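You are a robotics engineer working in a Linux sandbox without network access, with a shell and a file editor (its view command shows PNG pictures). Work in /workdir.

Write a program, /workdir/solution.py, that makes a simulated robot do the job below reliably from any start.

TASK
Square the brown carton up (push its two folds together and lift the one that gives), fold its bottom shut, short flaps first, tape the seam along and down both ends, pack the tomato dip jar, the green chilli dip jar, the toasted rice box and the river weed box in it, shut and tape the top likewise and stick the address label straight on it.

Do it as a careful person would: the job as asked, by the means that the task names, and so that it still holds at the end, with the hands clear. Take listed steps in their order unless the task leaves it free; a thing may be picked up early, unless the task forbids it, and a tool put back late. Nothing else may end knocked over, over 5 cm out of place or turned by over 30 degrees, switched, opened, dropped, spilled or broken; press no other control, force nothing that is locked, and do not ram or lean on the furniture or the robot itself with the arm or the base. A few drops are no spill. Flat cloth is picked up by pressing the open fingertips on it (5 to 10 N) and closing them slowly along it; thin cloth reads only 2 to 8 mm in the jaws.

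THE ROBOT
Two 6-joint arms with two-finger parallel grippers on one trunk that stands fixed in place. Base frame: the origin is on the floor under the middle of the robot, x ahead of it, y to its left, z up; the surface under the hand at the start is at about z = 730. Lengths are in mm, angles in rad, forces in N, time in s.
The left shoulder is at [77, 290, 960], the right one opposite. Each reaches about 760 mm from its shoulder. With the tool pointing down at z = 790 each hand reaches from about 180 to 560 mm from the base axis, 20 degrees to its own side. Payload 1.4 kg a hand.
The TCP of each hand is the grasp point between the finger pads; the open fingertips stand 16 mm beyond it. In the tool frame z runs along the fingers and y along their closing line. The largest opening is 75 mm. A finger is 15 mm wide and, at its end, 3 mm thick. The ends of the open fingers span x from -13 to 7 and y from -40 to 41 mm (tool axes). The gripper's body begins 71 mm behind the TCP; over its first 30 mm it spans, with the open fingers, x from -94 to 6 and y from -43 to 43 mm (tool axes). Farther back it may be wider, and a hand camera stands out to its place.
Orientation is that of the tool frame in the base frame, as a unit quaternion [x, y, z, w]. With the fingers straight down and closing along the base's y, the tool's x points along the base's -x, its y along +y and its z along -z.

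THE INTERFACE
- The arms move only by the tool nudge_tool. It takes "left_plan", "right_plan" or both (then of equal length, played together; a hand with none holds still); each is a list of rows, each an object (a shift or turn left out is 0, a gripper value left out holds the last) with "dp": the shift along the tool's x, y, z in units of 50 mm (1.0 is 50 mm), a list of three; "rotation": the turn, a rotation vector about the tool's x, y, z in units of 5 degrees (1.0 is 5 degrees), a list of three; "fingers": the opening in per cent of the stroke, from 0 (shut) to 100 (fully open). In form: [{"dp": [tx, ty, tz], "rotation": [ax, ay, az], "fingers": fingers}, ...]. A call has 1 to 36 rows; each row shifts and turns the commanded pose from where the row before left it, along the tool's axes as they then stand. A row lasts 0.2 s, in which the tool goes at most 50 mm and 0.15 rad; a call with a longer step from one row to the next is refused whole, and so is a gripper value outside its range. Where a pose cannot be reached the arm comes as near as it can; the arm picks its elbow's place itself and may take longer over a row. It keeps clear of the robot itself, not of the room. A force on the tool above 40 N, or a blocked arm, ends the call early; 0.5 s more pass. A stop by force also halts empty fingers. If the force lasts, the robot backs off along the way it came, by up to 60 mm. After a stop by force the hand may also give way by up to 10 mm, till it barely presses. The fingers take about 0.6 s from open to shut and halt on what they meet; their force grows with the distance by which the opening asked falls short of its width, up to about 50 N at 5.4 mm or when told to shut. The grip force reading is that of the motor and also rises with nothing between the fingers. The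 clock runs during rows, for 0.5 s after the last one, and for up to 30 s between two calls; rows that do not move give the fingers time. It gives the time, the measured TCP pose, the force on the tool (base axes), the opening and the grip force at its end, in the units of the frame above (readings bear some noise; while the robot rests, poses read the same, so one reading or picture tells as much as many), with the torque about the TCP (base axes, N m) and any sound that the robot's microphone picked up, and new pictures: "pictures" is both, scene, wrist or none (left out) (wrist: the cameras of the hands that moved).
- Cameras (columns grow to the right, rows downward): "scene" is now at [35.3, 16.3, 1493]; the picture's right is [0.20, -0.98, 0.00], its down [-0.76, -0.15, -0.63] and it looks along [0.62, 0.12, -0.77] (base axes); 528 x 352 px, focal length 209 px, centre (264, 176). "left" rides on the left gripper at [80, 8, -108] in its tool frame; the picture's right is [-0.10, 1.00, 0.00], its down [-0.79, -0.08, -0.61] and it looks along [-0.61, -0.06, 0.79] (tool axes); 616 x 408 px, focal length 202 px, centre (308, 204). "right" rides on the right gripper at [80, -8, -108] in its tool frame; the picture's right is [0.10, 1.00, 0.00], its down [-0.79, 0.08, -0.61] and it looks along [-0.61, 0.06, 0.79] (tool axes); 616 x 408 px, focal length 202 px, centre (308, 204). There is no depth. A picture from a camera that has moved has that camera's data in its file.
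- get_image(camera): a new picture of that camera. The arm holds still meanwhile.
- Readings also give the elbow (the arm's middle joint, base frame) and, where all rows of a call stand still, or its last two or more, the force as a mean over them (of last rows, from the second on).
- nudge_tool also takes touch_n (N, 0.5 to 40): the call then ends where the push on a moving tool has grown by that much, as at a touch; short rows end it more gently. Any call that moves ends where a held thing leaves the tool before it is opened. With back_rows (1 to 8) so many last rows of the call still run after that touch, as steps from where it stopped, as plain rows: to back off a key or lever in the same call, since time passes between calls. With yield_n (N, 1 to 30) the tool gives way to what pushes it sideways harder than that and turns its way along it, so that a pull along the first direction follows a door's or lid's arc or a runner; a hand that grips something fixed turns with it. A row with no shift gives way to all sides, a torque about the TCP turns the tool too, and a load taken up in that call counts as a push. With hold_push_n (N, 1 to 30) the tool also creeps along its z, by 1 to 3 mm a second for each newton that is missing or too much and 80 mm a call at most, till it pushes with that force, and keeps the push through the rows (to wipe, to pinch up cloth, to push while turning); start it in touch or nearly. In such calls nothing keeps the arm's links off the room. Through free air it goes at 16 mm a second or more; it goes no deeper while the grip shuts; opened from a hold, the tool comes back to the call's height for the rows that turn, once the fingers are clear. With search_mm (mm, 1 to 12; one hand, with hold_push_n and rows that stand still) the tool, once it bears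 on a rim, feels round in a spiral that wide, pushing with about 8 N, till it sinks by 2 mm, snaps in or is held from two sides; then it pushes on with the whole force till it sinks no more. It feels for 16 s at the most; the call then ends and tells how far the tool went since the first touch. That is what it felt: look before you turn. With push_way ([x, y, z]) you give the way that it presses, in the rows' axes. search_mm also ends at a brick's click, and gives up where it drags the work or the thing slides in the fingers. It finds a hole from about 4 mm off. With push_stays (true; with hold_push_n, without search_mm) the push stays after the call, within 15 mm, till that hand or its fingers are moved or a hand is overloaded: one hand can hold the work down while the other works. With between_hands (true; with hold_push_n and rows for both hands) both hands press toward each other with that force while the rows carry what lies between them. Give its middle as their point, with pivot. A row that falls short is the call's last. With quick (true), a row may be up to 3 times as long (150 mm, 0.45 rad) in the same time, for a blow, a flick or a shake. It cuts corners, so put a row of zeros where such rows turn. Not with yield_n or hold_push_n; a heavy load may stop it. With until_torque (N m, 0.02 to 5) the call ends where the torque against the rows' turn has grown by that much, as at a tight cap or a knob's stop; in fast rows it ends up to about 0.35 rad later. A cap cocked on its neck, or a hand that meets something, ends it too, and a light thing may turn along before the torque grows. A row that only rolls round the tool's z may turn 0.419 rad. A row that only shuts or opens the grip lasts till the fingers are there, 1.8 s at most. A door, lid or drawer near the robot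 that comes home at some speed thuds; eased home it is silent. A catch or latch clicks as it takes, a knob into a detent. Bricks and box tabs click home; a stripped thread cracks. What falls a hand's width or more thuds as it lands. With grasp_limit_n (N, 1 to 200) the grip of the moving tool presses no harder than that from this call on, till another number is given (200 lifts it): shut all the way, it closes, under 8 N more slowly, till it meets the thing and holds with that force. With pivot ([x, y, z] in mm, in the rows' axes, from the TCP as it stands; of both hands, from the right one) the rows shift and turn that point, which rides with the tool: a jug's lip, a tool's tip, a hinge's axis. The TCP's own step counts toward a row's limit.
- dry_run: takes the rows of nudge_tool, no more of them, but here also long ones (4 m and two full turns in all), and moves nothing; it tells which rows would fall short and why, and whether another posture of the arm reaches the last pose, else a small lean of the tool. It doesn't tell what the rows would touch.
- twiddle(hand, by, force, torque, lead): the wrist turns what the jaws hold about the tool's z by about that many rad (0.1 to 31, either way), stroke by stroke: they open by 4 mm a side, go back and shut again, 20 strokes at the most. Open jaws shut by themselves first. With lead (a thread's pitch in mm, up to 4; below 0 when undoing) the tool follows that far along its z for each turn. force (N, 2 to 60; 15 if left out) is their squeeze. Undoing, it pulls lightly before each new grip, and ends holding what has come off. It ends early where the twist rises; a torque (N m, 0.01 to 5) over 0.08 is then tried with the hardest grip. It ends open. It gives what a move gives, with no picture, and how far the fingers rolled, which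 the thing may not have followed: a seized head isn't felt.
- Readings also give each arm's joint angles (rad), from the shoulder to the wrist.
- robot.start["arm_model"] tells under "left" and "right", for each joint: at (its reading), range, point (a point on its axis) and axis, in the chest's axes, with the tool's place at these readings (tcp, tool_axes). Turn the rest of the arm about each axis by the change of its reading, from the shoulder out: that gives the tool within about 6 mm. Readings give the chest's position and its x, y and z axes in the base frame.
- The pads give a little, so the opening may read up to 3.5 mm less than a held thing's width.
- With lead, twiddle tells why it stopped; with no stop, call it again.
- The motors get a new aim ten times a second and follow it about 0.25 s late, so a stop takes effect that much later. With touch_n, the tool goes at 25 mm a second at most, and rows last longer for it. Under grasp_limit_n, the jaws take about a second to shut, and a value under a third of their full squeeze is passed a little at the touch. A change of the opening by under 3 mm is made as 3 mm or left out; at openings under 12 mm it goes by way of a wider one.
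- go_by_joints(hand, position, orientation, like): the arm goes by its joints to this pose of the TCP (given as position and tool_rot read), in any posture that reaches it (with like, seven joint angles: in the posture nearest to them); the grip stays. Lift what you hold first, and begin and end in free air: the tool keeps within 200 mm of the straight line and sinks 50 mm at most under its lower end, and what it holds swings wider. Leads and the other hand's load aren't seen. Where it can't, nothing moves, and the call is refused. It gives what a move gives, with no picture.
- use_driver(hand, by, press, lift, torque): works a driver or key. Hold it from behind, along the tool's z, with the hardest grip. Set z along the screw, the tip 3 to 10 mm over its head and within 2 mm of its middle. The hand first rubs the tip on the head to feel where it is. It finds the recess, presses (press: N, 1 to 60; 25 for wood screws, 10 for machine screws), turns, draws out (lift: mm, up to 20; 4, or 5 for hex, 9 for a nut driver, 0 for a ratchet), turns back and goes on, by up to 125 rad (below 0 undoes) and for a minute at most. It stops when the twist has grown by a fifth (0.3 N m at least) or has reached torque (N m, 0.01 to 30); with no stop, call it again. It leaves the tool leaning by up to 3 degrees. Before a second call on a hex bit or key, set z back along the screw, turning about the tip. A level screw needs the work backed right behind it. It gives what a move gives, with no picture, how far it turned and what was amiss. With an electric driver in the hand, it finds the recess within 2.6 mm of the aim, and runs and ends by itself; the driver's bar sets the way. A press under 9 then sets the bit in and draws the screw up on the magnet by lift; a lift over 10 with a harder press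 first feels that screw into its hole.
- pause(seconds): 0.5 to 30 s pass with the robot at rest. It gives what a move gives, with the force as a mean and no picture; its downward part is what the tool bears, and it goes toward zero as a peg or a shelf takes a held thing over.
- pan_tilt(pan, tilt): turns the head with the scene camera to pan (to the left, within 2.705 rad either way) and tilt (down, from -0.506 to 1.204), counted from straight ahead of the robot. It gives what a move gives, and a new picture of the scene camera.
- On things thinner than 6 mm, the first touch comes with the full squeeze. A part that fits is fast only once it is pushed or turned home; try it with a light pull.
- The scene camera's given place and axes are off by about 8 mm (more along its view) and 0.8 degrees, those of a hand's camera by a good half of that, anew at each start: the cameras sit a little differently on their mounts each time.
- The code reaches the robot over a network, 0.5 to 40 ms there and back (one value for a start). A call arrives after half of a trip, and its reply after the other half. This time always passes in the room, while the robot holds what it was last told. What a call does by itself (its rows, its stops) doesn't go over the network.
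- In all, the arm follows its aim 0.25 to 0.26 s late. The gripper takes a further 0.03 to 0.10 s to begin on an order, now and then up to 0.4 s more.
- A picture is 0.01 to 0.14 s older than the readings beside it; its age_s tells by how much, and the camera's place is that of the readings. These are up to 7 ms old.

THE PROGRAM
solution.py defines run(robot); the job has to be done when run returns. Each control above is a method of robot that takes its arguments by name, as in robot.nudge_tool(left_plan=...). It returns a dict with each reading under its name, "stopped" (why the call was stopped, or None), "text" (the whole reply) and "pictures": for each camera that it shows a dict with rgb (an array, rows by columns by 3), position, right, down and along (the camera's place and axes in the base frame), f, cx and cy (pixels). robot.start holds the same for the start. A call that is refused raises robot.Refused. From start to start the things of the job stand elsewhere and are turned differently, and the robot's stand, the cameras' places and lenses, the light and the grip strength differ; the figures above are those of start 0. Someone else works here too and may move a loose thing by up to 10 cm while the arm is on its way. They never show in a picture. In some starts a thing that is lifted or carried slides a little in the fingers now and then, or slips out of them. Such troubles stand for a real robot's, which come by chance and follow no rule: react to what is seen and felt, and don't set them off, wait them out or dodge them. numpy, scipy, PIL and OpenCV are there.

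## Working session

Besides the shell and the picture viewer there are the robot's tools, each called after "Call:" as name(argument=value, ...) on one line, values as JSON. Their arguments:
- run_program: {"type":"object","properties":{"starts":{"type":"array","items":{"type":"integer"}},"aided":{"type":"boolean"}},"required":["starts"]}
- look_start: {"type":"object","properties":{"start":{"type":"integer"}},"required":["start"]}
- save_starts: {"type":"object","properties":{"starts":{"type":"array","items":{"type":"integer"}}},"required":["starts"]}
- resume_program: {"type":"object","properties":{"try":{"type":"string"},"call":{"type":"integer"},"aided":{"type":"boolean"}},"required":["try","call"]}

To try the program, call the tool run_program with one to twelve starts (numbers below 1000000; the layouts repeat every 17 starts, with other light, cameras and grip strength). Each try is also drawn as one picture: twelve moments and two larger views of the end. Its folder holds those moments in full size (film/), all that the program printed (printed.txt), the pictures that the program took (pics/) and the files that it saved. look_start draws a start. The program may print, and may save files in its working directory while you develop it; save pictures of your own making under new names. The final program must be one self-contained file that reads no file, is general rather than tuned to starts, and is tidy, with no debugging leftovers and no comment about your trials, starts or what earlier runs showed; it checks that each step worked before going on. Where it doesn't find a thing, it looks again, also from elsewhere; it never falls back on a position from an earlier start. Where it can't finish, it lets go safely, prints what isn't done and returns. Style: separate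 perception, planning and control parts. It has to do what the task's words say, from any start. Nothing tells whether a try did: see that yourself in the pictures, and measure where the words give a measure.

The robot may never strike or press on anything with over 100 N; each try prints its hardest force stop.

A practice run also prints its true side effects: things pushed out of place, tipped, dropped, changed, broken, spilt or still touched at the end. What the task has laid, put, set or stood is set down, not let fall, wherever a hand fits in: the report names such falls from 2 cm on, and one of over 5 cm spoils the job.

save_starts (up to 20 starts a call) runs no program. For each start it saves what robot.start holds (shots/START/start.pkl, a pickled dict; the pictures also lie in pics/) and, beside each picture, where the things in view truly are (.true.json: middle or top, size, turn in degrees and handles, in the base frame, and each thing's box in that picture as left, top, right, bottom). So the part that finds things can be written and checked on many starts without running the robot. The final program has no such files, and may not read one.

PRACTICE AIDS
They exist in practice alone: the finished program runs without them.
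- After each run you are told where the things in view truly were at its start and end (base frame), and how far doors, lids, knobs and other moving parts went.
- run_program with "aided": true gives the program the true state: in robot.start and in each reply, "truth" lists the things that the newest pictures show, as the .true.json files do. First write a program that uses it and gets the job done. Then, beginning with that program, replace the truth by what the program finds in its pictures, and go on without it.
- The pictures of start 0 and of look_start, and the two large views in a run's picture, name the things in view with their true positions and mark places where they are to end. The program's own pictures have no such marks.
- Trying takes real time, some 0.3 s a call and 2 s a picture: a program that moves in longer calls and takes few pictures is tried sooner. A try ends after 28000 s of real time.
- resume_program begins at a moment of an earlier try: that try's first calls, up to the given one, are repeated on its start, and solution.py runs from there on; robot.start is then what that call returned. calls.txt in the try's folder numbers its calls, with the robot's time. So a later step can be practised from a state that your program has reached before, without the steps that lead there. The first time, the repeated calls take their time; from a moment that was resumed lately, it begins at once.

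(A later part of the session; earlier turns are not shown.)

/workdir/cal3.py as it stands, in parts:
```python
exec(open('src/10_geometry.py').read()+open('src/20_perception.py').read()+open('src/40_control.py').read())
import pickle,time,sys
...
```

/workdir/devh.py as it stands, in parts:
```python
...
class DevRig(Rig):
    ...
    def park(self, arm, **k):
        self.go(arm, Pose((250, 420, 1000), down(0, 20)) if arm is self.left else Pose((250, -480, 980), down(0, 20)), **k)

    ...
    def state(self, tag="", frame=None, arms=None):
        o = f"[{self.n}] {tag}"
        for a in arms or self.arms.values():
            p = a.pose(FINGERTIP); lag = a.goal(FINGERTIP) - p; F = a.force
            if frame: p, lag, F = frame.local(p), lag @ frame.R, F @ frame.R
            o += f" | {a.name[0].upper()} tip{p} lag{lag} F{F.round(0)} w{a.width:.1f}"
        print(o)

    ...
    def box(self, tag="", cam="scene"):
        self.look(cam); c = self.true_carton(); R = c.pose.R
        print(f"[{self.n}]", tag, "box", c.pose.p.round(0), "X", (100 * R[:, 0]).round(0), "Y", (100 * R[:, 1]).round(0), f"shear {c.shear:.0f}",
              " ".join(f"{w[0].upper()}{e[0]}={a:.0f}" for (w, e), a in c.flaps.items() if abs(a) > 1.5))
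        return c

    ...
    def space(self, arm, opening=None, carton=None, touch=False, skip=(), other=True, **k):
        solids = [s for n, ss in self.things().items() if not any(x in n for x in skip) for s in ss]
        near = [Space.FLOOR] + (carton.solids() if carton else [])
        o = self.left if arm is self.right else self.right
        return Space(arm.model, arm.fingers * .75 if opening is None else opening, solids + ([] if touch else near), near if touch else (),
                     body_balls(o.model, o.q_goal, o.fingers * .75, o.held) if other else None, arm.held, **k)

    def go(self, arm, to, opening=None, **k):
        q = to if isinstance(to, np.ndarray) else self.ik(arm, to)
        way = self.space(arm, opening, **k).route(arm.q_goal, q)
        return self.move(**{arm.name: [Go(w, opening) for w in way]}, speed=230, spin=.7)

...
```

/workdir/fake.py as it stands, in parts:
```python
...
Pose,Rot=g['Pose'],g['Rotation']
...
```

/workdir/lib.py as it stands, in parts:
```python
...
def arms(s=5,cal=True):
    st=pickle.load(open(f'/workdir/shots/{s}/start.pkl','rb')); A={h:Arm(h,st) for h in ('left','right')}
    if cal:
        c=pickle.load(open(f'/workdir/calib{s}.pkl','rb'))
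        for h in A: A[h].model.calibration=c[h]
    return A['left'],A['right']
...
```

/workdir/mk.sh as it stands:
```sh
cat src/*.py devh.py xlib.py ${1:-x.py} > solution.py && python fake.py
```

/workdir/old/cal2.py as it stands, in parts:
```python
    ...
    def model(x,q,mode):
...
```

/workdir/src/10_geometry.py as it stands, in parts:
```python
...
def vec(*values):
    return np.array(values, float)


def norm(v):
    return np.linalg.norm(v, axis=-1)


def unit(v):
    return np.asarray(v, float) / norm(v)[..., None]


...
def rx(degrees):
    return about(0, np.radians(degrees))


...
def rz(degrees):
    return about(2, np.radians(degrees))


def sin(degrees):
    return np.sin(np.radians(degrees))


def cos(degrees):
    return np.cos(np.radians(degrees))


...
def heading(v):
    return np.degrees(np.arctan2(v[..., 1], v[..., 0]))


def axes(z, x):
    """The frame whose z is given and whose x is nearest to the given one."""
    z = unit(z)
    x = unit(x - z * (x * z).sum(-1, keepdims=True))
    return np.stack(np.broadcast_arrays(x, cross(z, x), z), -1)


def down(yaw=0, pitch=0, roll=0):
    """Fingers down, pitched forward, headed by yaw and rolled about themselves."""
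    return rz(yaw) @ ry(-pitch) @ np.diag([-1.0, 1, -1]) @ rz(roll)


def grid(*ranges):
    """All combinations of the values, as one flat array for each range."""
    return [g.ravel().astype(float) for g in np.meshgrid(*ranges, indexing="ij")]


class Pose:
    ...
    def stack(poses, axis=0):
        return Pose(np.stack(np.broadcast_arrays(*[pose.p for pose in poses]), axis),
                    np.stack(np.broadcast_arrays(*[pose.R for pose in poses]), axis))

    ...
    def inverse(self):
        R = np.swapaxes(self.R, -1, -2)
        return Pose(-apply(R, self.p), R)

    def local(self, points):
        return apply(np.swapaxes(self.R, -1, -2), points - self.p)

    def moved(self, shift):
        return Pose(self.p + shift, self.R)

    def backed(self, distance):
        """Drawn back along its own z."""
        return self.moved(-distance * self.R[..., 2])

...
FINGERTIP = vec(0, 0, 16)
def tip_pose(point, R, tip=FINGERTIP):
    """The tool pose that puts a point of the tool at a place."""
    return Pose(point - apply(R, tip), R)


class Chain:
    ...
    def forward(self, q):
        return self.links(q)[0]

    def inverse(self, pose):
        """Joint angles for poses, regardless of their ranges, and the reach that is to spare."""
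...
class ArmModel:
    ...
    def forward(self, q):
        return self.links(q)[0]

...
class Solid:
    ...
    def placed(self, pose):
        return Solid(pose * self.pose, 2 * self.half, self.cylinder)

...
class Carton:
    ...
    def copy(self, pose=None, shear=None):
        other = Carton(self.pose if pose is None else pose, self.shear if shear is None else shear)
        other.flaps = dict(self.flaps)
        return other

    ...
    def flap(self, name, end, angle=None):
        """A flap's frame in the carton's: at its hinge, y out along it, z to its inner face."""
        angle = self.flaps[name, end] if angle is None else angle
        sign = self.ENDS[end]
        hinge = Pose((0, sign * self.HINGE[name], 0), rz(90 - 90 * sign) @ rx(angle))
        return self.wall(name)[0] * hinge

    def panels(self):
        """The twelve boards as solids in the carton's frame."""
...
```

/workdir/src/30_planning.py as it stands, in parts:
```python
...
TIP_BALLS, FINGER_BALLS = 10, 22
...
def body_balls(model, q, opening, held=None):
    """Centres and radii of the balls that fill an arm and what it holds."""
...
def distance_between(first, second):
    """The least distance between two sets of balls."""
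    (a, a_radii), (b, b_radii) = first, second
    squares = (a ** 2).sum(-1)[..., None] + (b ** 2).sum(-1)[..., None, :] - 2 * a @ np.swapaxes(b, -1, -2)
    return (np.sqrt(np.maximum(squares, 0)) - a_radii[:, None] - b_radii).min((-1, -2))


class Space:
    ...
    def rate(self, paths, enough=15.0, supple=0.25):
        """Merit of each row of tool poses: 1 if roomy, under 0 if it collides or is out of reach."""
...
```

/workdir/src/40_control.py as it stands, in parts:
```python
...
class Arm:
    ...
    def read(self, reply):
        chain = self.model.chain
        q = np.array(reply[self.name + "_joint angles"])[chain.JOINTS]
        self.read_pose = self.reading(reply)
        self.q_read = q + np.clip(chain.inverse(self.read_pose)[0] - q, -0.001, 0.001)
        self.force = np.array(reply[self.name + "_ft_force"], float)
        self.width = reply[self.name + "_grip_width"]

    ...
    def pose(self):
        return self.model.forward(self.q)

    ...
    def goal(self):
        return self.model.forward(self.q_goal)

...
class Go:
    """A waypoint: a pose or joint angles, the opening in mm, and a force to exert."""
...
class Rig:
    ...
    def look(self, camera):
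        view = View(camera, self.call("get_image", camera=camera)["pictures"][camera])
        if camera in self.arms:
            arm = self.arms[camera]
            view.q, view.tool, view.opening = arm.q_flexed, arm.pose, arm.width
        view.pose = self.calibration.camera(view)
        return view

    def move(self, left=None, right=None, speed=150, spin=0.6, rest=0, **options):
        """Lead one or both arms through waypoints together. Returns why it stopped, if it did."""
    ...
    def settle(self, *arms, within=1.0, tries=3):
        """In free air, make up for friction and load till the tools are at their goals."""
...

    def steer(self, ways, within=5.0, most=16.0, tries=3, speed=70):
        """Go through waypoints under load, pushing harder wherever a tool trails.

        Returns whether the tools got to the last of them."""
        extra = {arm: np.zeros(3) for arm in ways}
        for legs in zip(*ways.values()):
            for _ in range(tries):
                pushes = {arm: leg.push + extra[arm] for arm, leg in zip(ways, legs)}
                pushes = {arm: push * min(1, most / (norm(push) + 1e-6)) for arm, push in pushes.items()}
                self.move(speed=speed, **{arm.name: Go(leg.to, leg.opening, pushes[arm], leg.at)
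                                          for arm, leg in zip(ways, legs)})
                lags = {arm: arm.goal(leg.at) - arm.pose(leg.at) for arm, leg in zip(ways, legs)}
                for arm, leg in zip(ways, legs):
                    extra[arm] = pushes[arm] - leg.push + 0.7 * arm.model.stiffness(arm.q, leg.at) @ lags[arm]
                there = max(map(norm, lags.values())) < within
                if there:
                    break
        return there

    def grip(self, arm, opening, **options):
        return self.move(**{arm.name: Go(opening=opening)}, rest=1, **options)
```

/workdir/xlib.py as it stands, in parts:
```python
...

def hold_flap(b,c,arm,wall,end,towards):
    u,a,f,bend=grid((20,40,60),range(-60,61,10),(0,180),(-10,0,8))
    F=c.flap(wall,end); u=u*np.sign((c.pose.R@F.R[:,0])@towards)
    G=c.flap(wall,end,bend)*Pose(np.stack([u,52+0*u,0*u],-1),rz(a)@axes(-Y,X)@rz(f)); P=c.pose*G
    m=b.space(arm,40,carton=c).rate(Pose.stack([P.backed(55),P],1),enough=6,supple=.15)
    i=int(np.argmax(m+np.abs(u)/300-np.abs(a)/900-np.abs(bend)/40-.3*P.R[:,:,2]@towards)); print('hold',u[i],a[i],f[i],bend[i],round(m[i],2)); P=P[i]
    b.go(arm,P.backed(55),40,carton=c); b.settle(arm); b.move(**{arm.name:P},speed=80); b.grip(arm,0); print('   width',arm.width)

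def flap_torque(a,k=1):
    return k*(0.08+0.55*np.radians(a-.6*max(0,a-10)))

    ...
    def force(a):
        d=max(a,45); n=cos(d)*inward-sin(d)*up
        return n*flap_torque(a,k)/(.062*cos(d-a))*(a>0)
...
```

```bash
cd /workdir; python - <<'E'
import re
s=open('src/40_control.py').read()
a=s.index('    def steer('); e=s.index('    def grip(')
s=s[:a]+'''    def steer(self, ways, within=4.0, most=18.0, tries=3, speed=70):
        """Go through waypoints under load, pushing harder where a tool trails along its push.

        Returns how far the tools trail at the last of them."""
        extra = dict.fromkeys(ways, 0.0)
        for legs in zip(*ways.values()):
            for _ in range(tries):
                pushes = {arm: np.clip(norm(leg.push) + extra[arm], 0, most) * unit(leg.push + 1e-9)
                          for arm, leg in zip(ways, legs)}
                self.move(speed=speed, **{arm.name: Go(leg.to, leg.opening, pushes[arm], leg.at)
                                          for arm, leg in zip(ways, legs)})
                lags = [0.0]
                for arm, leg in zip(ways, legs):
                    if leg.to is not None and norm(leg.push) > 0:
                        way = unit(leg.push)
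                        lags.append((arm.goal(leg.at) - arm.pose(leg.at)) @ way)
                        stiffness = 1 / (way @ np.linalg.solve(arm.model.stiffness(arm.q, leg.at), way))
                        extra[arm] = norm(pushes[arm]) - norm(leg.push) + 0.8 * stiffness * lags[-1]
                if max(lags) < within:
                    break
        return max(lags)

'''+s[e:]
open('src/40_control.py','w').write(s)
E
cat >> xlib.py <<'E'

def tip_corner(R,n,opening=0):
    l=np.swapaxes(R,-1,-2)@n
    return np.stack([-3+10*np.clip(l[...,0]*6,-1,1),(3+opening/2)*np.clip(l[...,1]*6,-1,1),16+0*l[...,0]],-1)

def plan_push(b,c,arm,wall,end,angles,along,rho=62,away=None,both=None):
    az=heading(c.pose.p-arm.model.chain.base)
    p,s,r=grid(range(0,71,10),range(-60,61,15),range(-120,121,20))
    Rm=down(az,p)@rx(s)@rz(r)
    def at(a,k,off=0):
        F=c.pose*c.flap(wall,end,a); n=F.R[:,2]
        u=along*np.sign(c.flap(wall,end).R[:,0]@(X if wall in('front','back') else Z))
        return tip_pose(F((u,rho,-1.75-off)),Rm[k],tip_corner(Rm[k],n)),n
    m=np.ones(len(p))
    for a,off in ((angles[0],15),(angles[0],0),((angles[0]+angles[-1])/2,0),(angles[-1],0)):
        k=np.nonzero(m>0)[0]; c2=c.copy(); c2.flaps[wall,end]=a
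        if both: c2.flaps[both,end]=a
        sp=b.space(arm,0,other=False); P=c2.panels(); sp.near=[P.pop((wall,end)).placed(c.pose)]; sp.solids+=[s_.placed(c.pose) for s_ in P.values() ]
        sp.free_balls=4
        m[k]=np.minimum(m[k],sp.rate(at(a,k,off)[0][:,None],enough=4,supple=.2))
    cost=0 if away is None else .3*(Rm[:,:,2]@away)-.0
    side=0 if away is None else -.3*((Rm@vec(-1,0,0))@away)
    i=int(np.argmax(np.where(m>0,m-cost-side-np.abs(r)/600,-9))); print(arm.name,wall,'p s r',p[i],s[i],r[i],'m',round(m[i],2),'d',Rm[i,:,2]*100)
    return lambda a,off=0: at(a,i,off)
E
cat > x.py <<'E'
RESUME=('037_start5',210)
def main(b):
    L,R=b.left,b.right
    b.grip(R,40); b.move(right=R.goal.backed(60)); c=b.box('released')
    b.park(R,carton=c)
    angs=(0,12,24,36,48,60,70,80,90)
    pl=plan_push(b,c,L,'front','bottom',angs,-15,away=Y,both='back'); pr=plan_push(b,c,R,'back','bottom',angs,15,away=-Y,both='front')
    b.go(L,pl(0,15)[0],0,carton=c); b.go(R,pr(-7,15)[0],0,carton=c); b.settle(L,R)
    ways={a:[Go(f(t)[0],push=f(t)[1]*flap_torque(t,1.2)/.062*(t>0)) for t in angs] for a,f in ((L,pl),(R,pr))}
    b.watch=lambda:(b.state(f'{norm(L.model.stiffness(L.q,FINGERTIP)@(L.model.forward(L.q_goal+L.lead)(FINGERTIP)-L.pose(FINGERTIP))):.0f}'),b.box() if b.n%3==0 else 0)
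    b.steer(ways,tries=2); b.watch=None; b.box('end'); b.look('left'); b.look('right')
E
./mk.sh; python fake.py 5 v | grep 'p s r'
```

```text
Traceback (most recent call last):
  File "solution.py", line 1198, in run
    try: main(b)
         ~~~~^^^
  File "solution.py", line 1336, in main
    b.steer(ways,tries=2); b.watch=None; b.box('end'); b.look('left'); b.look('right')
    ~~~~~~~^^^^^^^^^^^^^^
  File "solution.py", line 1003, in steer
    self.move(speed=speed, **{arm.name: Go(leg.to, leg.opening, pushes[arm], leg.at)
    ~~~~~~~~~^^^^^^^^^^^^^^^^^^^^^^^^^^^^^^^^^^^^^^^^^^^^^^^^^^^^^^^^^^^^^^^^^^^^^^^
  File "solution.py", line 1095, in move
    stopped = super().move(*a, **k)
  File "solution.py", line 912, in move
    count = max(self.rows_needed(arm, steps[arm][-1], leg, speed / 5, spin / 5)
  File "solution.py", line 912, in <genexpr>
    count = max(self.rows_needed(arm, steps[arm][-1], leg, speed / 5, spin / 5)
                ~~~~~~~~~~~~~~~~^^^^^^^^^^^^^^^^^^^^^^^^^^^^^^^^^^^^^^^^^^^^^^^
  File "solution.py", line 943, in rows_needed
    joints = self.joints_along(arm, q, leg, parts)
  File "solution.py", line 937, in joints_along
    raise Trouble(f"the {arm.name} hand cannot reach a place")
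Trouble: the right hand cannot reach a place
calls 219

   !! ik right [ 557.6 -152.7  974.7] -0.74 [0.06, 1.22, 0.24, 2.28, 0.65, -2.8]
calls 219
left front p s r 50.0 -15.0 -80.0 m 0.98 d [ 69.1 -37.  -62.1]
right back p s r 0.0 -60.0 -120.0 m -3.76 d [-38.6  77.5 -50. ]
```

```bash
cd /workdir; cat > /tmp/t.py <<'E'
exec(open('lib.py').read())
L,R=arms(5)
def table(a,tips):
    print(a.name,tips,'rows: lean toward +x ; cols: lean toward +y -75..75; n rolls feasible')
    for lx in range(-30,61,15):
        row=''
        for ly in range(-75,76,15):
            d=unit(vec(sin(lx),cos(lx)*sin(ly),-cos(lx)*cos(ly)))
            r=np.arange(0,360,10.); Rm=axes(d,vec(-1,0.01,0))@rz(r)
            m=np.min([a.model.inverse(tip_pose(vec(*t),Rm))[1] for t in tips],0)
            row+=f'{(m>.05).sum():3d}'
        print(f'{lx:4d}',row)
table(R,[(525,-150,965),(455,-150,905)])
table(R,[(460,-190,965),(390,-190,905)])
table(L,[(460,-60,965),(390,-60,905)])
E
python /tmp/t.py
```

```text
right [(525, -150, 965), (455, -150, 905)] rows: lean toward +x ; cols: lean toward +y -75..75; n rolls feasible
 -30   0  0  0  0  0  0  0  0  0  0  0
 -15   0  0  0  0  0  0  0  0  0  0  0
   0   0  0  0  0  0  0  0  7 14 23 18
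  15   0  0  0  0  9 24 23 23 24 24 23
  30   0  4 23 24 24 24 24 23 24 19 13
  45  20 22 23 23 23 23 23 17  9  0  0
  60  17 20 21 20 19 15  8  0  0  0  0
right [(460, -190, 965), (390, -190, 905)] rows: lean toward +x ; cols: lean toward +y -75..75; n rolls feasible
 -30   0  0  0  0  0  0  0  0  0  0  0
 -15   0  0  0  0  0  0  0  0  0  0  0
   0   0  0  0  0  0  5 19 24 24 24  7
  15   0  0  0 19 24 24 24 24 24 24 23
  30   0 23 23 24 24 24 24 18 12  0  0
  45  19 22 22 23 20 13  3  0  0  0  0
  60   8 11  8  0  0  0  0  0  0  0  0
left [(460, -60, 965), (390, -60, 905)] rows: lean toward +x ; cols: lean toward +y -75..75; n rolls feasible
 -30   0  0  0  0  0  0  0  0  0  0  0
 -15  22 11  2  0  0  0  0  0  0  0  0
   0  23 23 23  8  0  0  0  0  0  0  0
  15  23 23 23 23 10  0  0  0  0  0  0
  30  17 23 23 23 23 12  1  0  0  0  0
  45  13 22 23 23 23 23 16  5  0  0  0
  60  15 19 23 23 23 23 22 23 21 12  0
```

```bash
cd /workdir; sed -i '/sp.free_balls=4/d' xlib.py; ./mk.sh; python fake.py 5 v | grep 'p s r'
```

```text
ok
calls 235
left front p s r 60.0 -15.0 -60.0 m 1.0 d [ 75.6 -44.1 -48.3]
right back p s r 40.0 -15.0 60.0 m 1.0 d [ 44.   50.8 -74. ]
```

Call:
resume_program(try="037_start5", call=210, aided=true)

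```text
start 5: the program ran to its end; ended at 258 s after 25 calls; force stops 0; side effects: carton front bottom is still touched; carton right bottom is still touched; picture: runs/038_start5/film.png
truly, at the start (base frame, mm): brown carton middle [442.0, -131.0, 732.0], turned -83.0 degrees; tomato dip jar middle [474.0, 133.0, 763.0], turned -75.0 degrees; brown carton inside top [400.0, -136.0, 808.0], turned -83.0 degrees; green chilli dip jar middle [381.0, 132.0, 763.0], turned -157.0 degrees; toasted rice box middle [627.0, 25.0, 750.0], turned 73.0 degrees; river weed box middle [582.0, 121.0, 747.0], turned -123.0 degrees; address label middle [736.0, 132.0, 805.0], turned -97.0 degrees; brown carton left bottom flap middle [356.0, -112.0, 738.0], turned to 0.0 degrees (shut 90.0, open 0.0); brown carton front bottom flap middle [356.0, -142.0, 732.0], turned to 0.0 degrees (shut 90.0, open 0.0); brown carton left wall middle [438.0, -101.0, 738.0], turned to 2.0 degrees (shut 90.0, open 0.0); brown carton back bottom flap middle [376.0, -291.0, 741.0], turned to 0.0 degrees (shut 90.0, open 0.0); black die middle [516.0, 440.0, 742.0], turned -90.0 degrees; brass die middle [516.0, 360.0, 742.0], turned -90.0 degrees; brown carton back wall middle [461.0, -280.0, 741.0], turned to 178.0 degrees (shut 90.0, open 0.0); brown carton left top flap middle [520.0, -91.0, 738.0], turned to 0.0 degrees (shut 90.0, open 0.0); brown carton front top flap middle [528.0, -120.0, 732.0], turned to 0.0 degrees (shut 90.0, open 0.0)
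truly, at the end (base frame, mm): brown carton middle [423.0, -71.0, 854.0], turned -108.0 degrees; tomato dip jar middle [474.0, 133.0, 763.0], turned -75.0 degrees; brown carton inside top [497.0, -94.0, 896.0], turned -108.0 degrees; green chilli dip jar middle [381.0, 132.0, 763.0], turned -157.0 degrees; toasted rice box middle [628.0, 25.0, 750.0], turned 73.0 degrees; river weed box middle [582.0, 121.0, 747.0], turned -123.0 degrees; address label middle [736.0, 132.0, 805.0], turned -97.0 degrees; brown carton front bottom flap middle [422.0, -70.0, 940.0], turned to -2.6 degrees (shut 90.0, open 0.0); brown carton right bottom flap middle [476.0, -164.0, 908.0], turned to 74.9 degrees (shut 90.0, open 0.0); brown carton left bottom flap middle [515.0, -31.0, 902.0], turned to 85.2 degrees (shut 90.0, open 0.0); brown carton right wall middle [463.0, -199.0, 854.0], turned to 87.3 degrees (shut 90.0, open 0.0); brown carton back bottom flap middle [572.0, -125.0, 940.0], turned to -7.0 degrees (shut 90.0, open 0.0); brown carton back wall middle [568.0, -124.0, 854.0], turned to 92.7 degrees (shut 90.0, open 0.0); brown carton front top flap middle [424.0, -71.0, 768.0], turned to 0.2 degrees (shut 90.0, open 0.0); brown carton back top flap middle [567.0, -123.0, 768.0], turned to 1.1 degrees (shut 90.0, open 0.0); red tape gun middle [566.0, -437.0, 759.0], turned -1.0 degrees
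truly, parts that move: brown carton left bottom flap turns from 90 (shut) to 0 (open) degrees: 0 at the start, -1.1 to 150 on the way, 85.2 at the end; brown carton front bottom flap turns from 90 (shut) to 0 (open) degrees: 0 at the start, -6 to 0.3 on the way, -2.6 at the end; brown carton left wall turns from 90 (shut) to 0 (open) degrees: 2 at the start, 2 to 93.9 on the way, 87.3 at the end; brown carton back bottom flap turns from 90 (shut) to 0 (open) degrees: 0 at the start, -7.7 to 0 on the way, -7 at the end; brown carton back wall turns from 90 (shut) to 0 (open) degrees: 178 at the start, 86.1 to 178 on the way, 92.7 at the end; brown carton left top flap turns from 90 (shut) to 0 (open) degrees: 0 at the start, 0 to 1 on the way, 0.9 at the end; brown carton front top flap turns from 90 (shut) to 0 (open) degrees: 0 at the start, -1.3 to 0.8 on the way, 0.2 at the end; brown carton right bottom flap turns from 90 (shut) to 0 (open) degrees: 73.4 at the start, 72.8 to 84.3 on the way, 74.9 at the end
[213] released box [435. -84. 854.] X [   4. -100.   -0.] Y [   0.    0. -100.] shear 89 Rb=73 Bb=-7 Lb=85
left front p s r 60.0 -15.0 -60.0 m 1.0 d [ 76.9 -41.8 -48.3]
right back p s r 40.0 0.0 40.0 m 1.0 d [ 55.7  32.1 -76.6]
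[220] 1 | L tip[344.8 -77.  952.2] lag[ 2.5 -2.7  4.5] F[-0.  0. -0.] w0.0 | R tip[522.6 -99.7 970.7] lag[-2.8  1.2 -2.5] F[2. 1. 1.] w0.0
[221] 2 | L tip[370.9 -69.7 956.6] lag[-10.6 -11.3   0.8] F[ 0.  1. -0.] w0.0 | R tip[485.3 -99.1 952. ] lag[21.5  1.3 15.7] F[ 2.  0. -0.] w0.0
[222] 2 | L tip[377.7 -69.4 947. ] lag[ -4.9 -11.4   7.2] F[ 0.  1. -0.] w0.0 | R tip[ 480.  -100.6  951.6] lag[14.4  2.3 12.4] F[ 1.  1. -0.] w0.0
[223]  box [466. -83. 854.] X [ 13. -99.   0.] Y [   0.   -0. -100.] shear 88 Rb=73 Bb=-7 Lb=85
[224] 2 | L tip[384.6 -70.8 938.7] lag[-0.5 -9.5  9.3] F[-1.  1.  0.] w0.0 | R tip[ 473.7 -101.7  948.3] lag[9.3 2.9 9.6] F[ 2.  0. -0.] w0.0
[225] 2 | L tip[398.1 -69.  935.4] lag[ 0.8 -6.7  8.4] F[-1.  0.  1.] w0.0 | R tip[ 465.  -102.7  940.9] lag[8.2 3.4 8.6] F[ 2.  0. -0.] w0.0
[226]  box [480. -76. 854.] X [   5. -100.   -0.] Y [   0.    0. -100.] shear 87 Rb=73 Bb=-7 Lb=85
[227] 3 | L tip[409.2 -61.8 927.1] lag[ 4.5 -7.7 12.3] F[ 0.  0. -0.] w0.0 | R tip[ 457.8 -103.3  930.8] lag[7.5 3.7 8.4] F[2. 0. 0.] w0.0
[228] 4 | L tip[413.6 -63.  921.8] lag[ 5.9 -5.4  8.8] F[-2.  0.  0.] w0.0 | R tip[ 462.3 -102.7  931.5] lag[-1.8  2.9 -2. ] F[3. 1. 3.] w0.0
[229]  box [495. -76. 854.] X [  -5. -100.    0.] Y [   0.   -0. -100.] shear 87 Rb=73 Bb=-7 Lb=85
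[230] 5 | L tip[415.1 -63.4 911.4] lag[ 7.6 -4.9  8.9] F[-1.  0.  1.] w0.0 | R tip[ 455.3 -105.5  916.5] lag[2.1 5.6 2.7] F[0. 0. 1.] w0.0
[231] 6 | L tip[416.9 -63.8 902.8] lag[ 7.1 -4.4  6.7] F[-1. -0.  1.] w0.0 | R tip[ 454.2 -106.3  907.4] lag[2.  6.3 1. ] F[-0. -1.  2.] w0.0
[232]  box [492. -96. 854.] X [-30. -95.  -0.] Y [   0.    0. -100.] shear 87 Fb=-3 Rb=75 Bb=-7 Lb=85
[233] end box [492. -96. 854.] X [-30. -95.  -0.] Y [   0.    0. -100.] shear 87 Fb=-3 Rb=75 Bb=-7 Lb=85
calls 235
```

```bash
cd /workdir; python - <<'E'
s=open('xlib.py').read()
s=s[:s.index('def tip_corner')]
s+='''
_z=np.arange(16,-40,-2.)
FINGER=np.array([(x,y,z) for z in _z for x in (6.5,np.interp(-z,(-16,0,20,35,45),(-13,-22,-42,-62,-94))) for y in np.array((1,-1))*np.interp(-z,(-16,20,55),(3,10,25))])
def touching(F,Rm,u,rho):
    """tool poses whose shut fingers just touch the outer face of flap frame F; also the contact point (tool) and normal"""
    Rl=F.R.T@Rm; P=(FINGER-(-3,0,16))@np.swapaxes(Rl,-1,-2)
    def depth(rho): return np.where(P[...,1]+rho<=75,P[...,2],-99).max(-1)
    slope=np.clip((depth(rho-6)-depth(rho+2))/8,0,1.5)
    tip=F(np.stack(np.broadcast_arrays(u,rho,-1.75-depth(rho)),-1))
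    return tip_pose(tip,Rm,vec(-3,0,16)),(F.R[:,2]-slope[...,None]*F.R[:,1])

def plan_push(b,c,arm,wall,end,angles,along,away=None,both=None,rhos=((0,60),(45,62))):
    az=heading(c.pose.p-arm.model.chain.base)
    p,s,r=grid(range(0,71,10),range(-60,61,15),range(-120,121,20))
    Rm=down(az,p)@rx(s)@rz(r)
    def at(a,k,off=0):
        F=c.pose*c.flap(wall,end,a)
        u=along*np.sign(c.flap(wall,end).R[:,0]@(X if wall in('front','back') else Z))
        P,n=touching(F,Rm[k],u,np.interp(a,*rhos)); return P.moved(-off*F.R[:,2]),n
    m=np.ones(len(p)); edge=norm(at(angles[0],slice(None))[1])-1+3*(norm(at(60,slice(None))[1])-1)
    m[edge>.5]=-1
    for a,off in ((angles[0],15),(angles[0],0),((angles[0]+angles[-1])/2,0),(angles[-1],0)):
        k=np.nonzero(m>0)[0]; c2=c.copy(); c2.flaps[wall,end]=a
        if both: c2.flaps[both,end]=a
        sp=b.space(arm,0,other=False,free_balls=FINGER_BALLS-8); P=c2.panels(); sp.near=[P.pop((wall,end)).placed(c.pose)]; sp.solids+=[s_.placed(c.pose) for kk,s_ in P.items() if a<60 or kk[1]!=end]
        m[k]=np.minimum(m[k],sp.rate(at(a,k,off)[0][:,None],enough=4,supple=.2))
    cost=.5*(Rm[:,:,2]@-away)+.2*((Rm@vec(1,0,0))@-away)+edge
    i=int(np.argmax(np.where(m>0,m-cost-np.abs(r)/600,-9))); print(arm.name,wall,'p s r',p[i],s[i],r[i],'m',round(m[i],2),'d',Rm[i,:,2]*100,'edge',edge[i])
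    return lambda a,off=0: at(a,i,off)
'''
open('xlib.py','w').write(s)
E
cat > x.py <<'E'
RESUME=('038_start5',212)
def main(b):
    L,R=b.left,b.right
    c=b.box('released')
    b.park(R,carton=c)
    angs=(0,12,24,36,48,60,70,80,90)
    pl=plan_push(b,c,L,'front','bottom',angs,0,away=-Y,both='back'); pr=plan_push(b,c,R,'back','bottom',angs,0,away=Y,both='front')
    b.go(L,pl(0,15)[0],0,carton=c); b.go(R,pr(-7,15)[0],0,carton=c); b.settle(L,R)
    angs=angs[:7]
    ways={a:[Go(f(t)[0],push=f(t)[1]*flap_torque(t,1.2)/.062*(t>0)) for t in angs] for a,f in ((L,pl),(R,pr))}
    print('clear',[round(float(distance_between(*[body_balls(a.model,a.model.inverse(f(t)[0])[0],0) for a,f in ((L,pl),(R,pr))]))) for t in (0,48,70,90)])
    b.watch=lambda:(b.state(f'{norm(L.model.stiffness(L.q,FINGERTIP)@(L.model.forward(L.q_goal+L.lead)(FINGERTIP)-L.pose(FINGERTIP))):.0f}'),b.box() if b.n%3==0 else 0)
    b.steer(ways,tries=2); b.watch=None; b.box('end'); b.look('left'); b.look('right')
E
./mk.sh; python fake.py 5 v | grep -E 'p s r|clear'
```

```text
ok
calls 232
left front p s r 70.0 15.0 0.0 m 0.98 d [ 44.9 -83.  -33. ] edge 8.881784197001252e-16
right back p s r 40.0 -45.0 -20.0 m 1.0 d [  4.1  84.  -54.2] edge 2.220446049250313e-16
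clear [162, 69, 35, 21]
```

```bash
cd /workdir; sed -i '/angs=angs\[:7\]/d' x.py; sed -i 's/cost=.5\*(Rm\[:,:,2\]@-away)/cost=.5*np.abs(Rm[:,:,2]@away-.65)/' xlib.py; ./mk.sh; python fake.py 5 v | grep -E 'p s r|clear'
```

```text
ok
calls 235
left front p s r 70.0 0.0 0.0 m 1.0 d [ 65.6 -67.3 -34.2] edge 8.881784197001252e-16
right back p s r 30.0 -30.0 60.0 m 1.0 d [ 12.6  64.9 -75. ] edge 0.025929583824286118
clear [99, 41, 30, 18]
```

Call:
resume_program(try="038_start5", call=212, aided=true)

```text
start 5: the program ran to its end; ended at 263 s after 27 calls; force stops 0; side effects: carton is still touched; carton back bottom is still touched; picture: runs/039_start5/film.png
truly, at the start (base frame, mm): brown carton middle [442.0, -131.0, 732.0], turned -83.0 degrees; tomato dip jar middle [474.0, 133.0, 763.0], turned -75.0 degrees; brown carton inside top [400.0, -136.0, 808.0], turned -83.0 degrees; green chilli dip jar middle [381.0, 132.0, 763.0], turned -157.0 degrees; toasted rice box middle [627.0, 25.0, 750.0], turned 73.0 degrees; river weed box middle [582.0, 121.0, 747.0], turned -123.0 degrees; address label middle [736.0, 132.0, 805.0], turned -97.0 degrees; brown carton left bottom flap middle [356.0, -112.0, 738.0], turned to 0.0 degrees (shut 90.0, open 0.0); brown carton front bottom flap middle [356.0, -142.0, 732.0], turned to 0.0 degrees (shut 90.0, open 0.0); brown carton left wall middle [438.0, -101.0, 738.0], turned to 2.0 degrees (shut 90.0, open 0.0); brown carton back bottom flap middle [376.0, -291.0, 741.0], turned to 0.0 degrees (shut 90.0, open 0.0); black die middle [516.0, 440.0, 742.0], turned -90.0 degrees; brass die middle [516.0, 360.0, 742.0], turned -90.0 degrees; brown carton back wall middle [461.0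, -280.0, 741.0], turned to 178.0 degrees (shut 90.0, open 0.0); brown carton left top flap middle [520.0, -91.0, 738.0], turned to 0.0 degrees (shut 90.0, open 0.0); brown carton front top flap middle [528.0, -120.0, 732.0], turned to 0.0 degrees (shut 90.0, open 0.0)
truly, at the end (base frame, mm): brown carton middle [376.0, -76.0, 854.0], turned -104.0 degrees; tomato dip jar middle [474.0, 133.0, 763.0], turned -75.0 degrees; brown carton inside top [450.0, -95.0, 896.0], turned -104.0 degrees; toasted rice box middle [627.0, 25.0, 750.0], turned 73.0 degrees; river weed box middle [582.0, 121.0, 747.0], turned -123.0 degrees; address label middle [736.0, 132.0, 805.0], turned -97.0 degrees; brown carton back bottom flap middle [519.0, -106.0, 939.0], turned to 11.8 degrees (shut 90.0, open 0.0); brown carton front bottom flap middle [376.0, -76.0, 940.0], turned to -0.8 degrees (shut 90.0, open 0.0); brown carton back wall middle [526.0, -108.0, 854.0], turned to 87.7 degrees (shut 90.0, open 0.0); brown carton right bottom flap middle [433.0, -159.0, 909.0], turned to 73.8 degrees (shut 90.0, open 0.0); brown carton left bottom flap middle [470.0, -25.0, 900.0], turned to 87.5 degrees (shut 90.0, open 0.0); brown carton front top flap middle [376.0, -76.0, 768.0], turned to 0.2 degrees (shut 90.0, open 0.0); brown carton right wall middle [425.0, -195.0, 854.0], turned to 92.3 degrees (shut 90.0, open 0.0); brown carton left wall middle [478.0, 12.0, 854.0], turned to 92.3 degrees (shut 90.0, open 0.0); brown carton left top flap middle [477.0, 11.0, 772.0], turned to 0.9 degrees (shut 90.0, open 0.0); brown carton back top flap middle [526.0, -108.0, 768.0], turned to 0.4 degrees (shut 90.0, open 0.0)
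truly, parts that move: brown carton left bottom flap turns from 90 (shut) to 0 (open) degrees: 0 at the start, 0 to 88.3 on the way, 87.5 at the end; brown carton front bottom flap turns from 90 (shut) to 0 (open) degrees: 0 at the start, -1.4 to 5.8 on the way, -0.8 at the end; brown carton left wall turns from 90 (shut) to 0 (open) degrees: 2 at the start, 2 to 92.6 on the way, 92.3 at the end; brown carton back bottom flap turns from 90 (shut) to 0 (open) degrees: 0 at the start, -6.9 to 24.3 on the way, 11.8 at the end; brown carton back wall turns from 90 (shut) to 0 (open) degrees: 178 at the start, 87.4 to 178 on the way, 87.7 at the end; brown carton left top flap turns from 90 (shut) to 0 (open) degrees: 0 at the start, 0 to 0.9 on the way, 0.9 at the end; brown carton front top flap turns from 90 (shut) to 0 (open) degrees: 0 at the start, -6.4 to 4.5 on the way, 0.2 at the end; brown carton right bottom flap turns from 90 (shut) to 0 (open) degrees: 73.1 at the start, 72.9 to 77 on the way, 73.8 at the end

[229]  box [433. -93. 854.] X [-21. -98.  -0.] Y [   0.    0. -100.] shear 92 Ft=4 Rb=74 Bb=16 Lb=86
[230] 9 | L tip[352.7 -68.8 890.2] lag[ 42.5 -16.4  54.3] F[-12.   7.   5.] w0.0 | R tip[509.7 -99.4 952.2] lag[-38.6  15.5  -4.1] F[14. -2. 11.] w0.0
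[231] 15 | L tip[353.3 -73.2 891.1] lag[ 53.  -11.5  47.2] F[-14.  10.   8.] w0.0 | R tip[ 511.5 -105.4  954.7] lag[-52.8  21.  -15.1] F[14. -2. 20.] w0.0
[232]  box [434. -97. 855.] X [-21. -98.  -2.] Y [   1.    2. -100.] shear 92 Ft=2 Rb=75 Bb=18 Lb=86
[233] 11 | L tip[353.3 -72.7 890.2] lag[ 52.9 -12.   48.1] F[-14.  11.   4.] w0.0 | R tip[ 509.9 -105.1  954. ] lag[-51.2  20.7 -14.4] F[13. -3. 18.] w0.0
[234] 14 | L tip[363.4 -75.8 890.1] lag[48.7 -8.6 39.7] F[-15.  13.   7.] w0.0 | R tip[ 521.2 -107.3  955.1] lag[-68.7  22.6 -26.1] F[13. -2. 21.] w0.0
[235]  box [444. -99. 855.] X [-22. -98.  -2.] Y [   1.    2. -100.] shear 92 Ft=-4 Rb=76 Bb=20 Lb=87
[236] 13 | L tip[364.  -76.2 890.6] lag[48.1 -8.2 39.2] F[-14.  10.   6.] w0.0 | R tip[ 518.6 -106.9  951.7] lag[-66.1  22.2 -22.7] F[12. -3. 19.] w0.0
[237] 11 | L tip[371.6 -85.7 889.8] lag[44.9  1.5 30.4] F[-13.   6.   2.] w0.0 | R tip[ 530.8 -109.4  948.2] lag[-82.4  24.6 -31. ] F[13. -1. 22.] w0.0
[238]  box [ 452. -102.  853.] X [-24. -97.  -0.] Y [  -1.    0. -100.] shear 93 Ft=-6 Rb=77 Bb=24 Bt=12 Lb=88
   STOP stopped in row 1 (right hand): the arm was blocked (hand on something outside); the commanded pose is now the measured one
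[239] 0 | L tip[365.6 -89.2 888.3] lag[0. 0. 0.] F[-1. -0. -0.] w0.0 | R tip[ 531.9 -107.8  948.5] lag[0. 0. 0.] F[1. 0. 3.] w0.0
Traceback (most recent call last):
  File "solution.py", line 1198, in run
    try: main(b)
         ~~~~^^^
  File "solution.py", line 1343, in main
    b.steer(ways,tries=2); b.watch=None; b.box('end'); b.look('left'); b.look('right')
    ~~~~~~~^^^^^^^^^^^^^^
  File "solution.py", line 1003, in steer
    self.move(speed=speed, **{arm.name: Go(leg.to, leg.opening, pushes[arm], leg.at)
    ~~~~~~~~~^^^^^^^^^^^^^^^^^^^^^^^^^^^^^^^^^^^^^^^^^^^^^^^^^^^^^^^^^^^^^^^^^^^^^^^
  File "solution.py", line 1097, in move
    if stopped and not soft: raise Trouble("stopped: " + stopped[:80])
                             ^^^^^^^^^^^^^^^^^^^^^^^^^^^^^^^^^^^^^^^^^
<run_path>.Trouble: stopped: stopped in row 1 (right hand): the arm was blocked (hand on something outside); 
calls 239
```

```bash
cd /workdir
python - <<'E'
s=open('xlib.py').read()
s=s[:s.index('def hold_flap')]
s+='''
def hold_flap(b,c,arm,wall,end,towards,turn=0):
    u,a,f,bend=grid((40,60,75),range(-90,91,10),(0,180),(-10,0,8))
    F=c.flap(wall,end); u=u*np.sign((c.pose.R@F.R[:,0])@towards)
    g=Pose(np.stack([u,55+0*u,0*u],-1),rz(a)@axes(-Y,X)@rz(f)); P=c.pose*c.flap(wall,end,bend)*g
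    m=b.space(arm,40,carton=c).rate(Pose.stack([P.backed(55),P],1),enough=6,supple=.15)
    if turn:
        c2=c.copy(); c2.flaps.update({(w,end):90 for w in('left','right')}); c2.flaps[wall,end]=turn
        Q=c.pose*c2.flap(wall,end)*g
        m=np.minimum(m,b.space(arm,20,carton=c2,touch=True,other=False,free_balls=FINGER_BALLS).rate(Pose.stack([P,c.pose*c2.flap(wall,end,turn/2)*g,Q,Q.backed(50)],1)[:,2:],enough=4,supple=.15))
    i=int(np.argmax(m+np.abs(u)/300-np.abs(a)/900-np.abs(bend)/40-.3*P.R[:,:,2]@towards)); print('hold',u[i],a[i],f[i],bend[i],round(m[i],2)); P=P[i]
    b.go(arm,P.backed(55),40,carton=c); b.settle(arm); b.move(**{arm.name:P},speed=80); b.grip(arm,0); print('   width',arm.width)
    c.flaps[wall,end]=bend[i]
    return g[i]

def flap_torque(wall,a):
    return (1.4 if wall in('front','back') else 1)*(0.08+0.55*np.radians(a-.6*max(0,a-10)))

_z=np.arange(16,-40,-2.)
FINGER=np.array([(x,y,z) for z in _z for x in (6.5,np.interp(-z,(-16,0,20,35,45),(-13,-22,-42,-62,-94))) for y in np.array((1,-1))*np.interp(-z,(-16,20,55),(3,10,25))])
TIP=vec(-3,0,16)
def touching(F,Rm,u,rho):
    """tool poses whose shut fingers just touch the outer face of flap frame F; also the push per unit of normal force"""
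    Rl=F.R.T@Rm; P=(FINGER-TIP)@np.swapaxes(Rl,-1,-2)
    def depth(rho): return np.where(P[...,1]+rho<=75,P[...,2],-99).max(-1)
    slope=np.clip((depth(rho-6)-depth(rho+2))/8,0,1.5)
    tip=F(np.stack(np.broadcast_arrays(u,rho,-1.75-depth(rho)),-1))
    return tip_pose(tip,Rm,TIP),(F.R[:,2]-slope[...,None]*F.R[:,1])

def pushed_to(c,wall,end,pose):
    P=(c.pose*c.flap(wall,end,0)).local(pose(FINGER)); rho=np.hypot(P[:,1],P[:,2])
    a=np.degrees(np.arctan2(P[:,2],P[:,1])+1.75/rho)
    return a[rho<=max(75,rho.min()+1)].max(),rho.min()

def plan_push(b,c,arm,wall,end,target,along,other=True):
    az=heading(c.pose.p-arm.model.chain.base)
    p,s,r=grid(range(-10,61,10),range(-60,61,10),range(-120,121,15))
    Rm=down(az,p)@rx(s)@rz(r)
    u=along*np.sign(c.flap(wall,end).R[:,0]@(X if wall in('front','back') else Z))
    def at(c,a,k,off=0):
        F=c.pose*c.flap(wall,end,a)
        P,n=touching(F,Rm[k],u,np.interp(a,(0,60),(52,61))); return P.moved(-off*F.R[:,2]),n
    slope=lambda a:np.sqrt(np.maximum(norm(at(c,a,slice(None))[1])**2-1,0))
    edge=slope(70)+slope(target); m=np.where((edge<.3)&(slope(0)<1.45),1.,-1)
    for a,off in ((0,15),(45,0),(90,0),(target,0)):
        k=np.nonzero(m>0)[0]; c2=c.copy(); c2.flaps[wall,end]=a
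        sp=b.space(arm,0,other=other,free_balls=FINGER_BALLS-8); P=c2.panels(); sp.near=[P.pop((wall,end)).placed(c.pose)]
        sp.solids+=[s_.placed(c.pose) for kk,s_ in P.items() if not(kk[1]==end and c.flaps[kk]>75 )]
        m[k]=np.minimum(m[k],sp.rate(at(c,a,k,off)[0][:,None],enough=12,supple=.2))
    cost=.5*(1+Rm[:,2,2])+.2*np.abs(slope(0)-.6)+edge
    i=int(np.argmax(np.where(m>0,m-cost-np.abs(r)/900,-9))); print(arm.name,wall,'p s r',p[i],s[i],r[i],'m',round(m[i],2),'d',Rm[i,:,2]*100,'x',Rm[i,:,0]*100,'slope',slope(0)[i].round(2))
    return lambda c,a,off=0: at(c,a,i,off)

def crease(b,c,arm,wall,end,target,holder,along=0,pin=6,log=True):
    at=plan_push(b,c,arm,wall,end,target,along); h=arm.name
    a=c.flaps[wall,end]
    b.go(arm,at(c,a,18)[0],0,carton=c); b.settle(arm)
    b.move(**{h:at(c,a)[0],holder.name:Go(push=-pin*Z)},speed=60)
    held=holder.pose.p; extra=0; c0=c.pose; c=c.copy()
    for i in range(22):
        goal=min(a+16,target+4); P,n=at(c,goal)
        f=np.clip(flap_torque(wall,goal)/.065+extra,0,17)*n
        b.move(**{h:Go(P,push=f,at=TIP),holder.name:Go(push=-f*(1,1,0)-pin*Z,at=vec(0,0,0))},speed=70)
        c.pose=c0.moved((holder.pose.p-held)*(1,1,0))
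        a,rho=pushed_to(c,wall,end,arm.pose)
        way=unit(n); k=1/(way@np.linalg.solve(arm.model.stiffness(arm.q,TIP),way))
        extra+=.6*k*np.radians(goal-a)*60
        if log: print(f'[{b.n}] goal {goal:.0f} at {a:.0f} rho {rho:.0f} f {norm(f):.1f} k {k:.2f} shift',c.pose.p-c0.p,'lag',arm.lag,'F',arm.force.round(0))
        if log and i%4==3: b.box()
        if a>target-3: break
    return c,at,a

def relax(b,c,arm,at,a,back,holder=None):
    w={arm.name:[Go(at(c,a)[0],push=0*Z)]+[at(c,t)[0] for t in np.linspace(a,back,4)[1:]]+[at(c,back)[0].moved(25*Z)]}
    if holder: w[holder.name]=Go(push=0*Z)
    b.move(**w,speed=70)
'''
open('xlib.py','w').write(s)
E
cat > x.py <<'E'
RESUME=('038_start5',212)
def main(b):
    L,R=b.left,b.right
    c=b.box('released')
    b.park(R,carton=c)
    g=hold_flap(b,c,L,'front','bottom',Y,turn=70); c=b.box()
    c,at,a=crease(b,c,R,'right','bottom',97,L,along=30)
    b.box('down')
    for t in (25,50,75):
        b.move(left=Go(c.pose*c.flap('front','bottom',t)*g,push=-4*Z,at=vec(0,0,0)),speed=50,spin=.4); b.state(); b.box(t)
    b.move(right=[Go(push=0*Z),R.goal.moved(60*Z)],speed=70); c=b.box('up')
    c,at,a=crease(b,c,R,'back','bottom',88,L,along=30,pin=3)
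    b.box('down')
    relax(b,c,R,at,a,40,L); c=b.box('free')
E
./mk.sh; python fake.py 5 v | grep -E 'p s r|hold'
```

```text
ok
calls 240
hold 75.0 -80.0 0.0 0.0 0.56
right right p s r 20.0 0.0 -30.0 m 1.0 d [ 29.6  17.1 -94. ] x [-45.6 -83.9 -29.6] slope 0.58
right back p s r 50.0 -50.0 120.0 m 0.57 d [  4.4  91.  -41.3] x [-44.   38.9  80.9] slope 0.47
```

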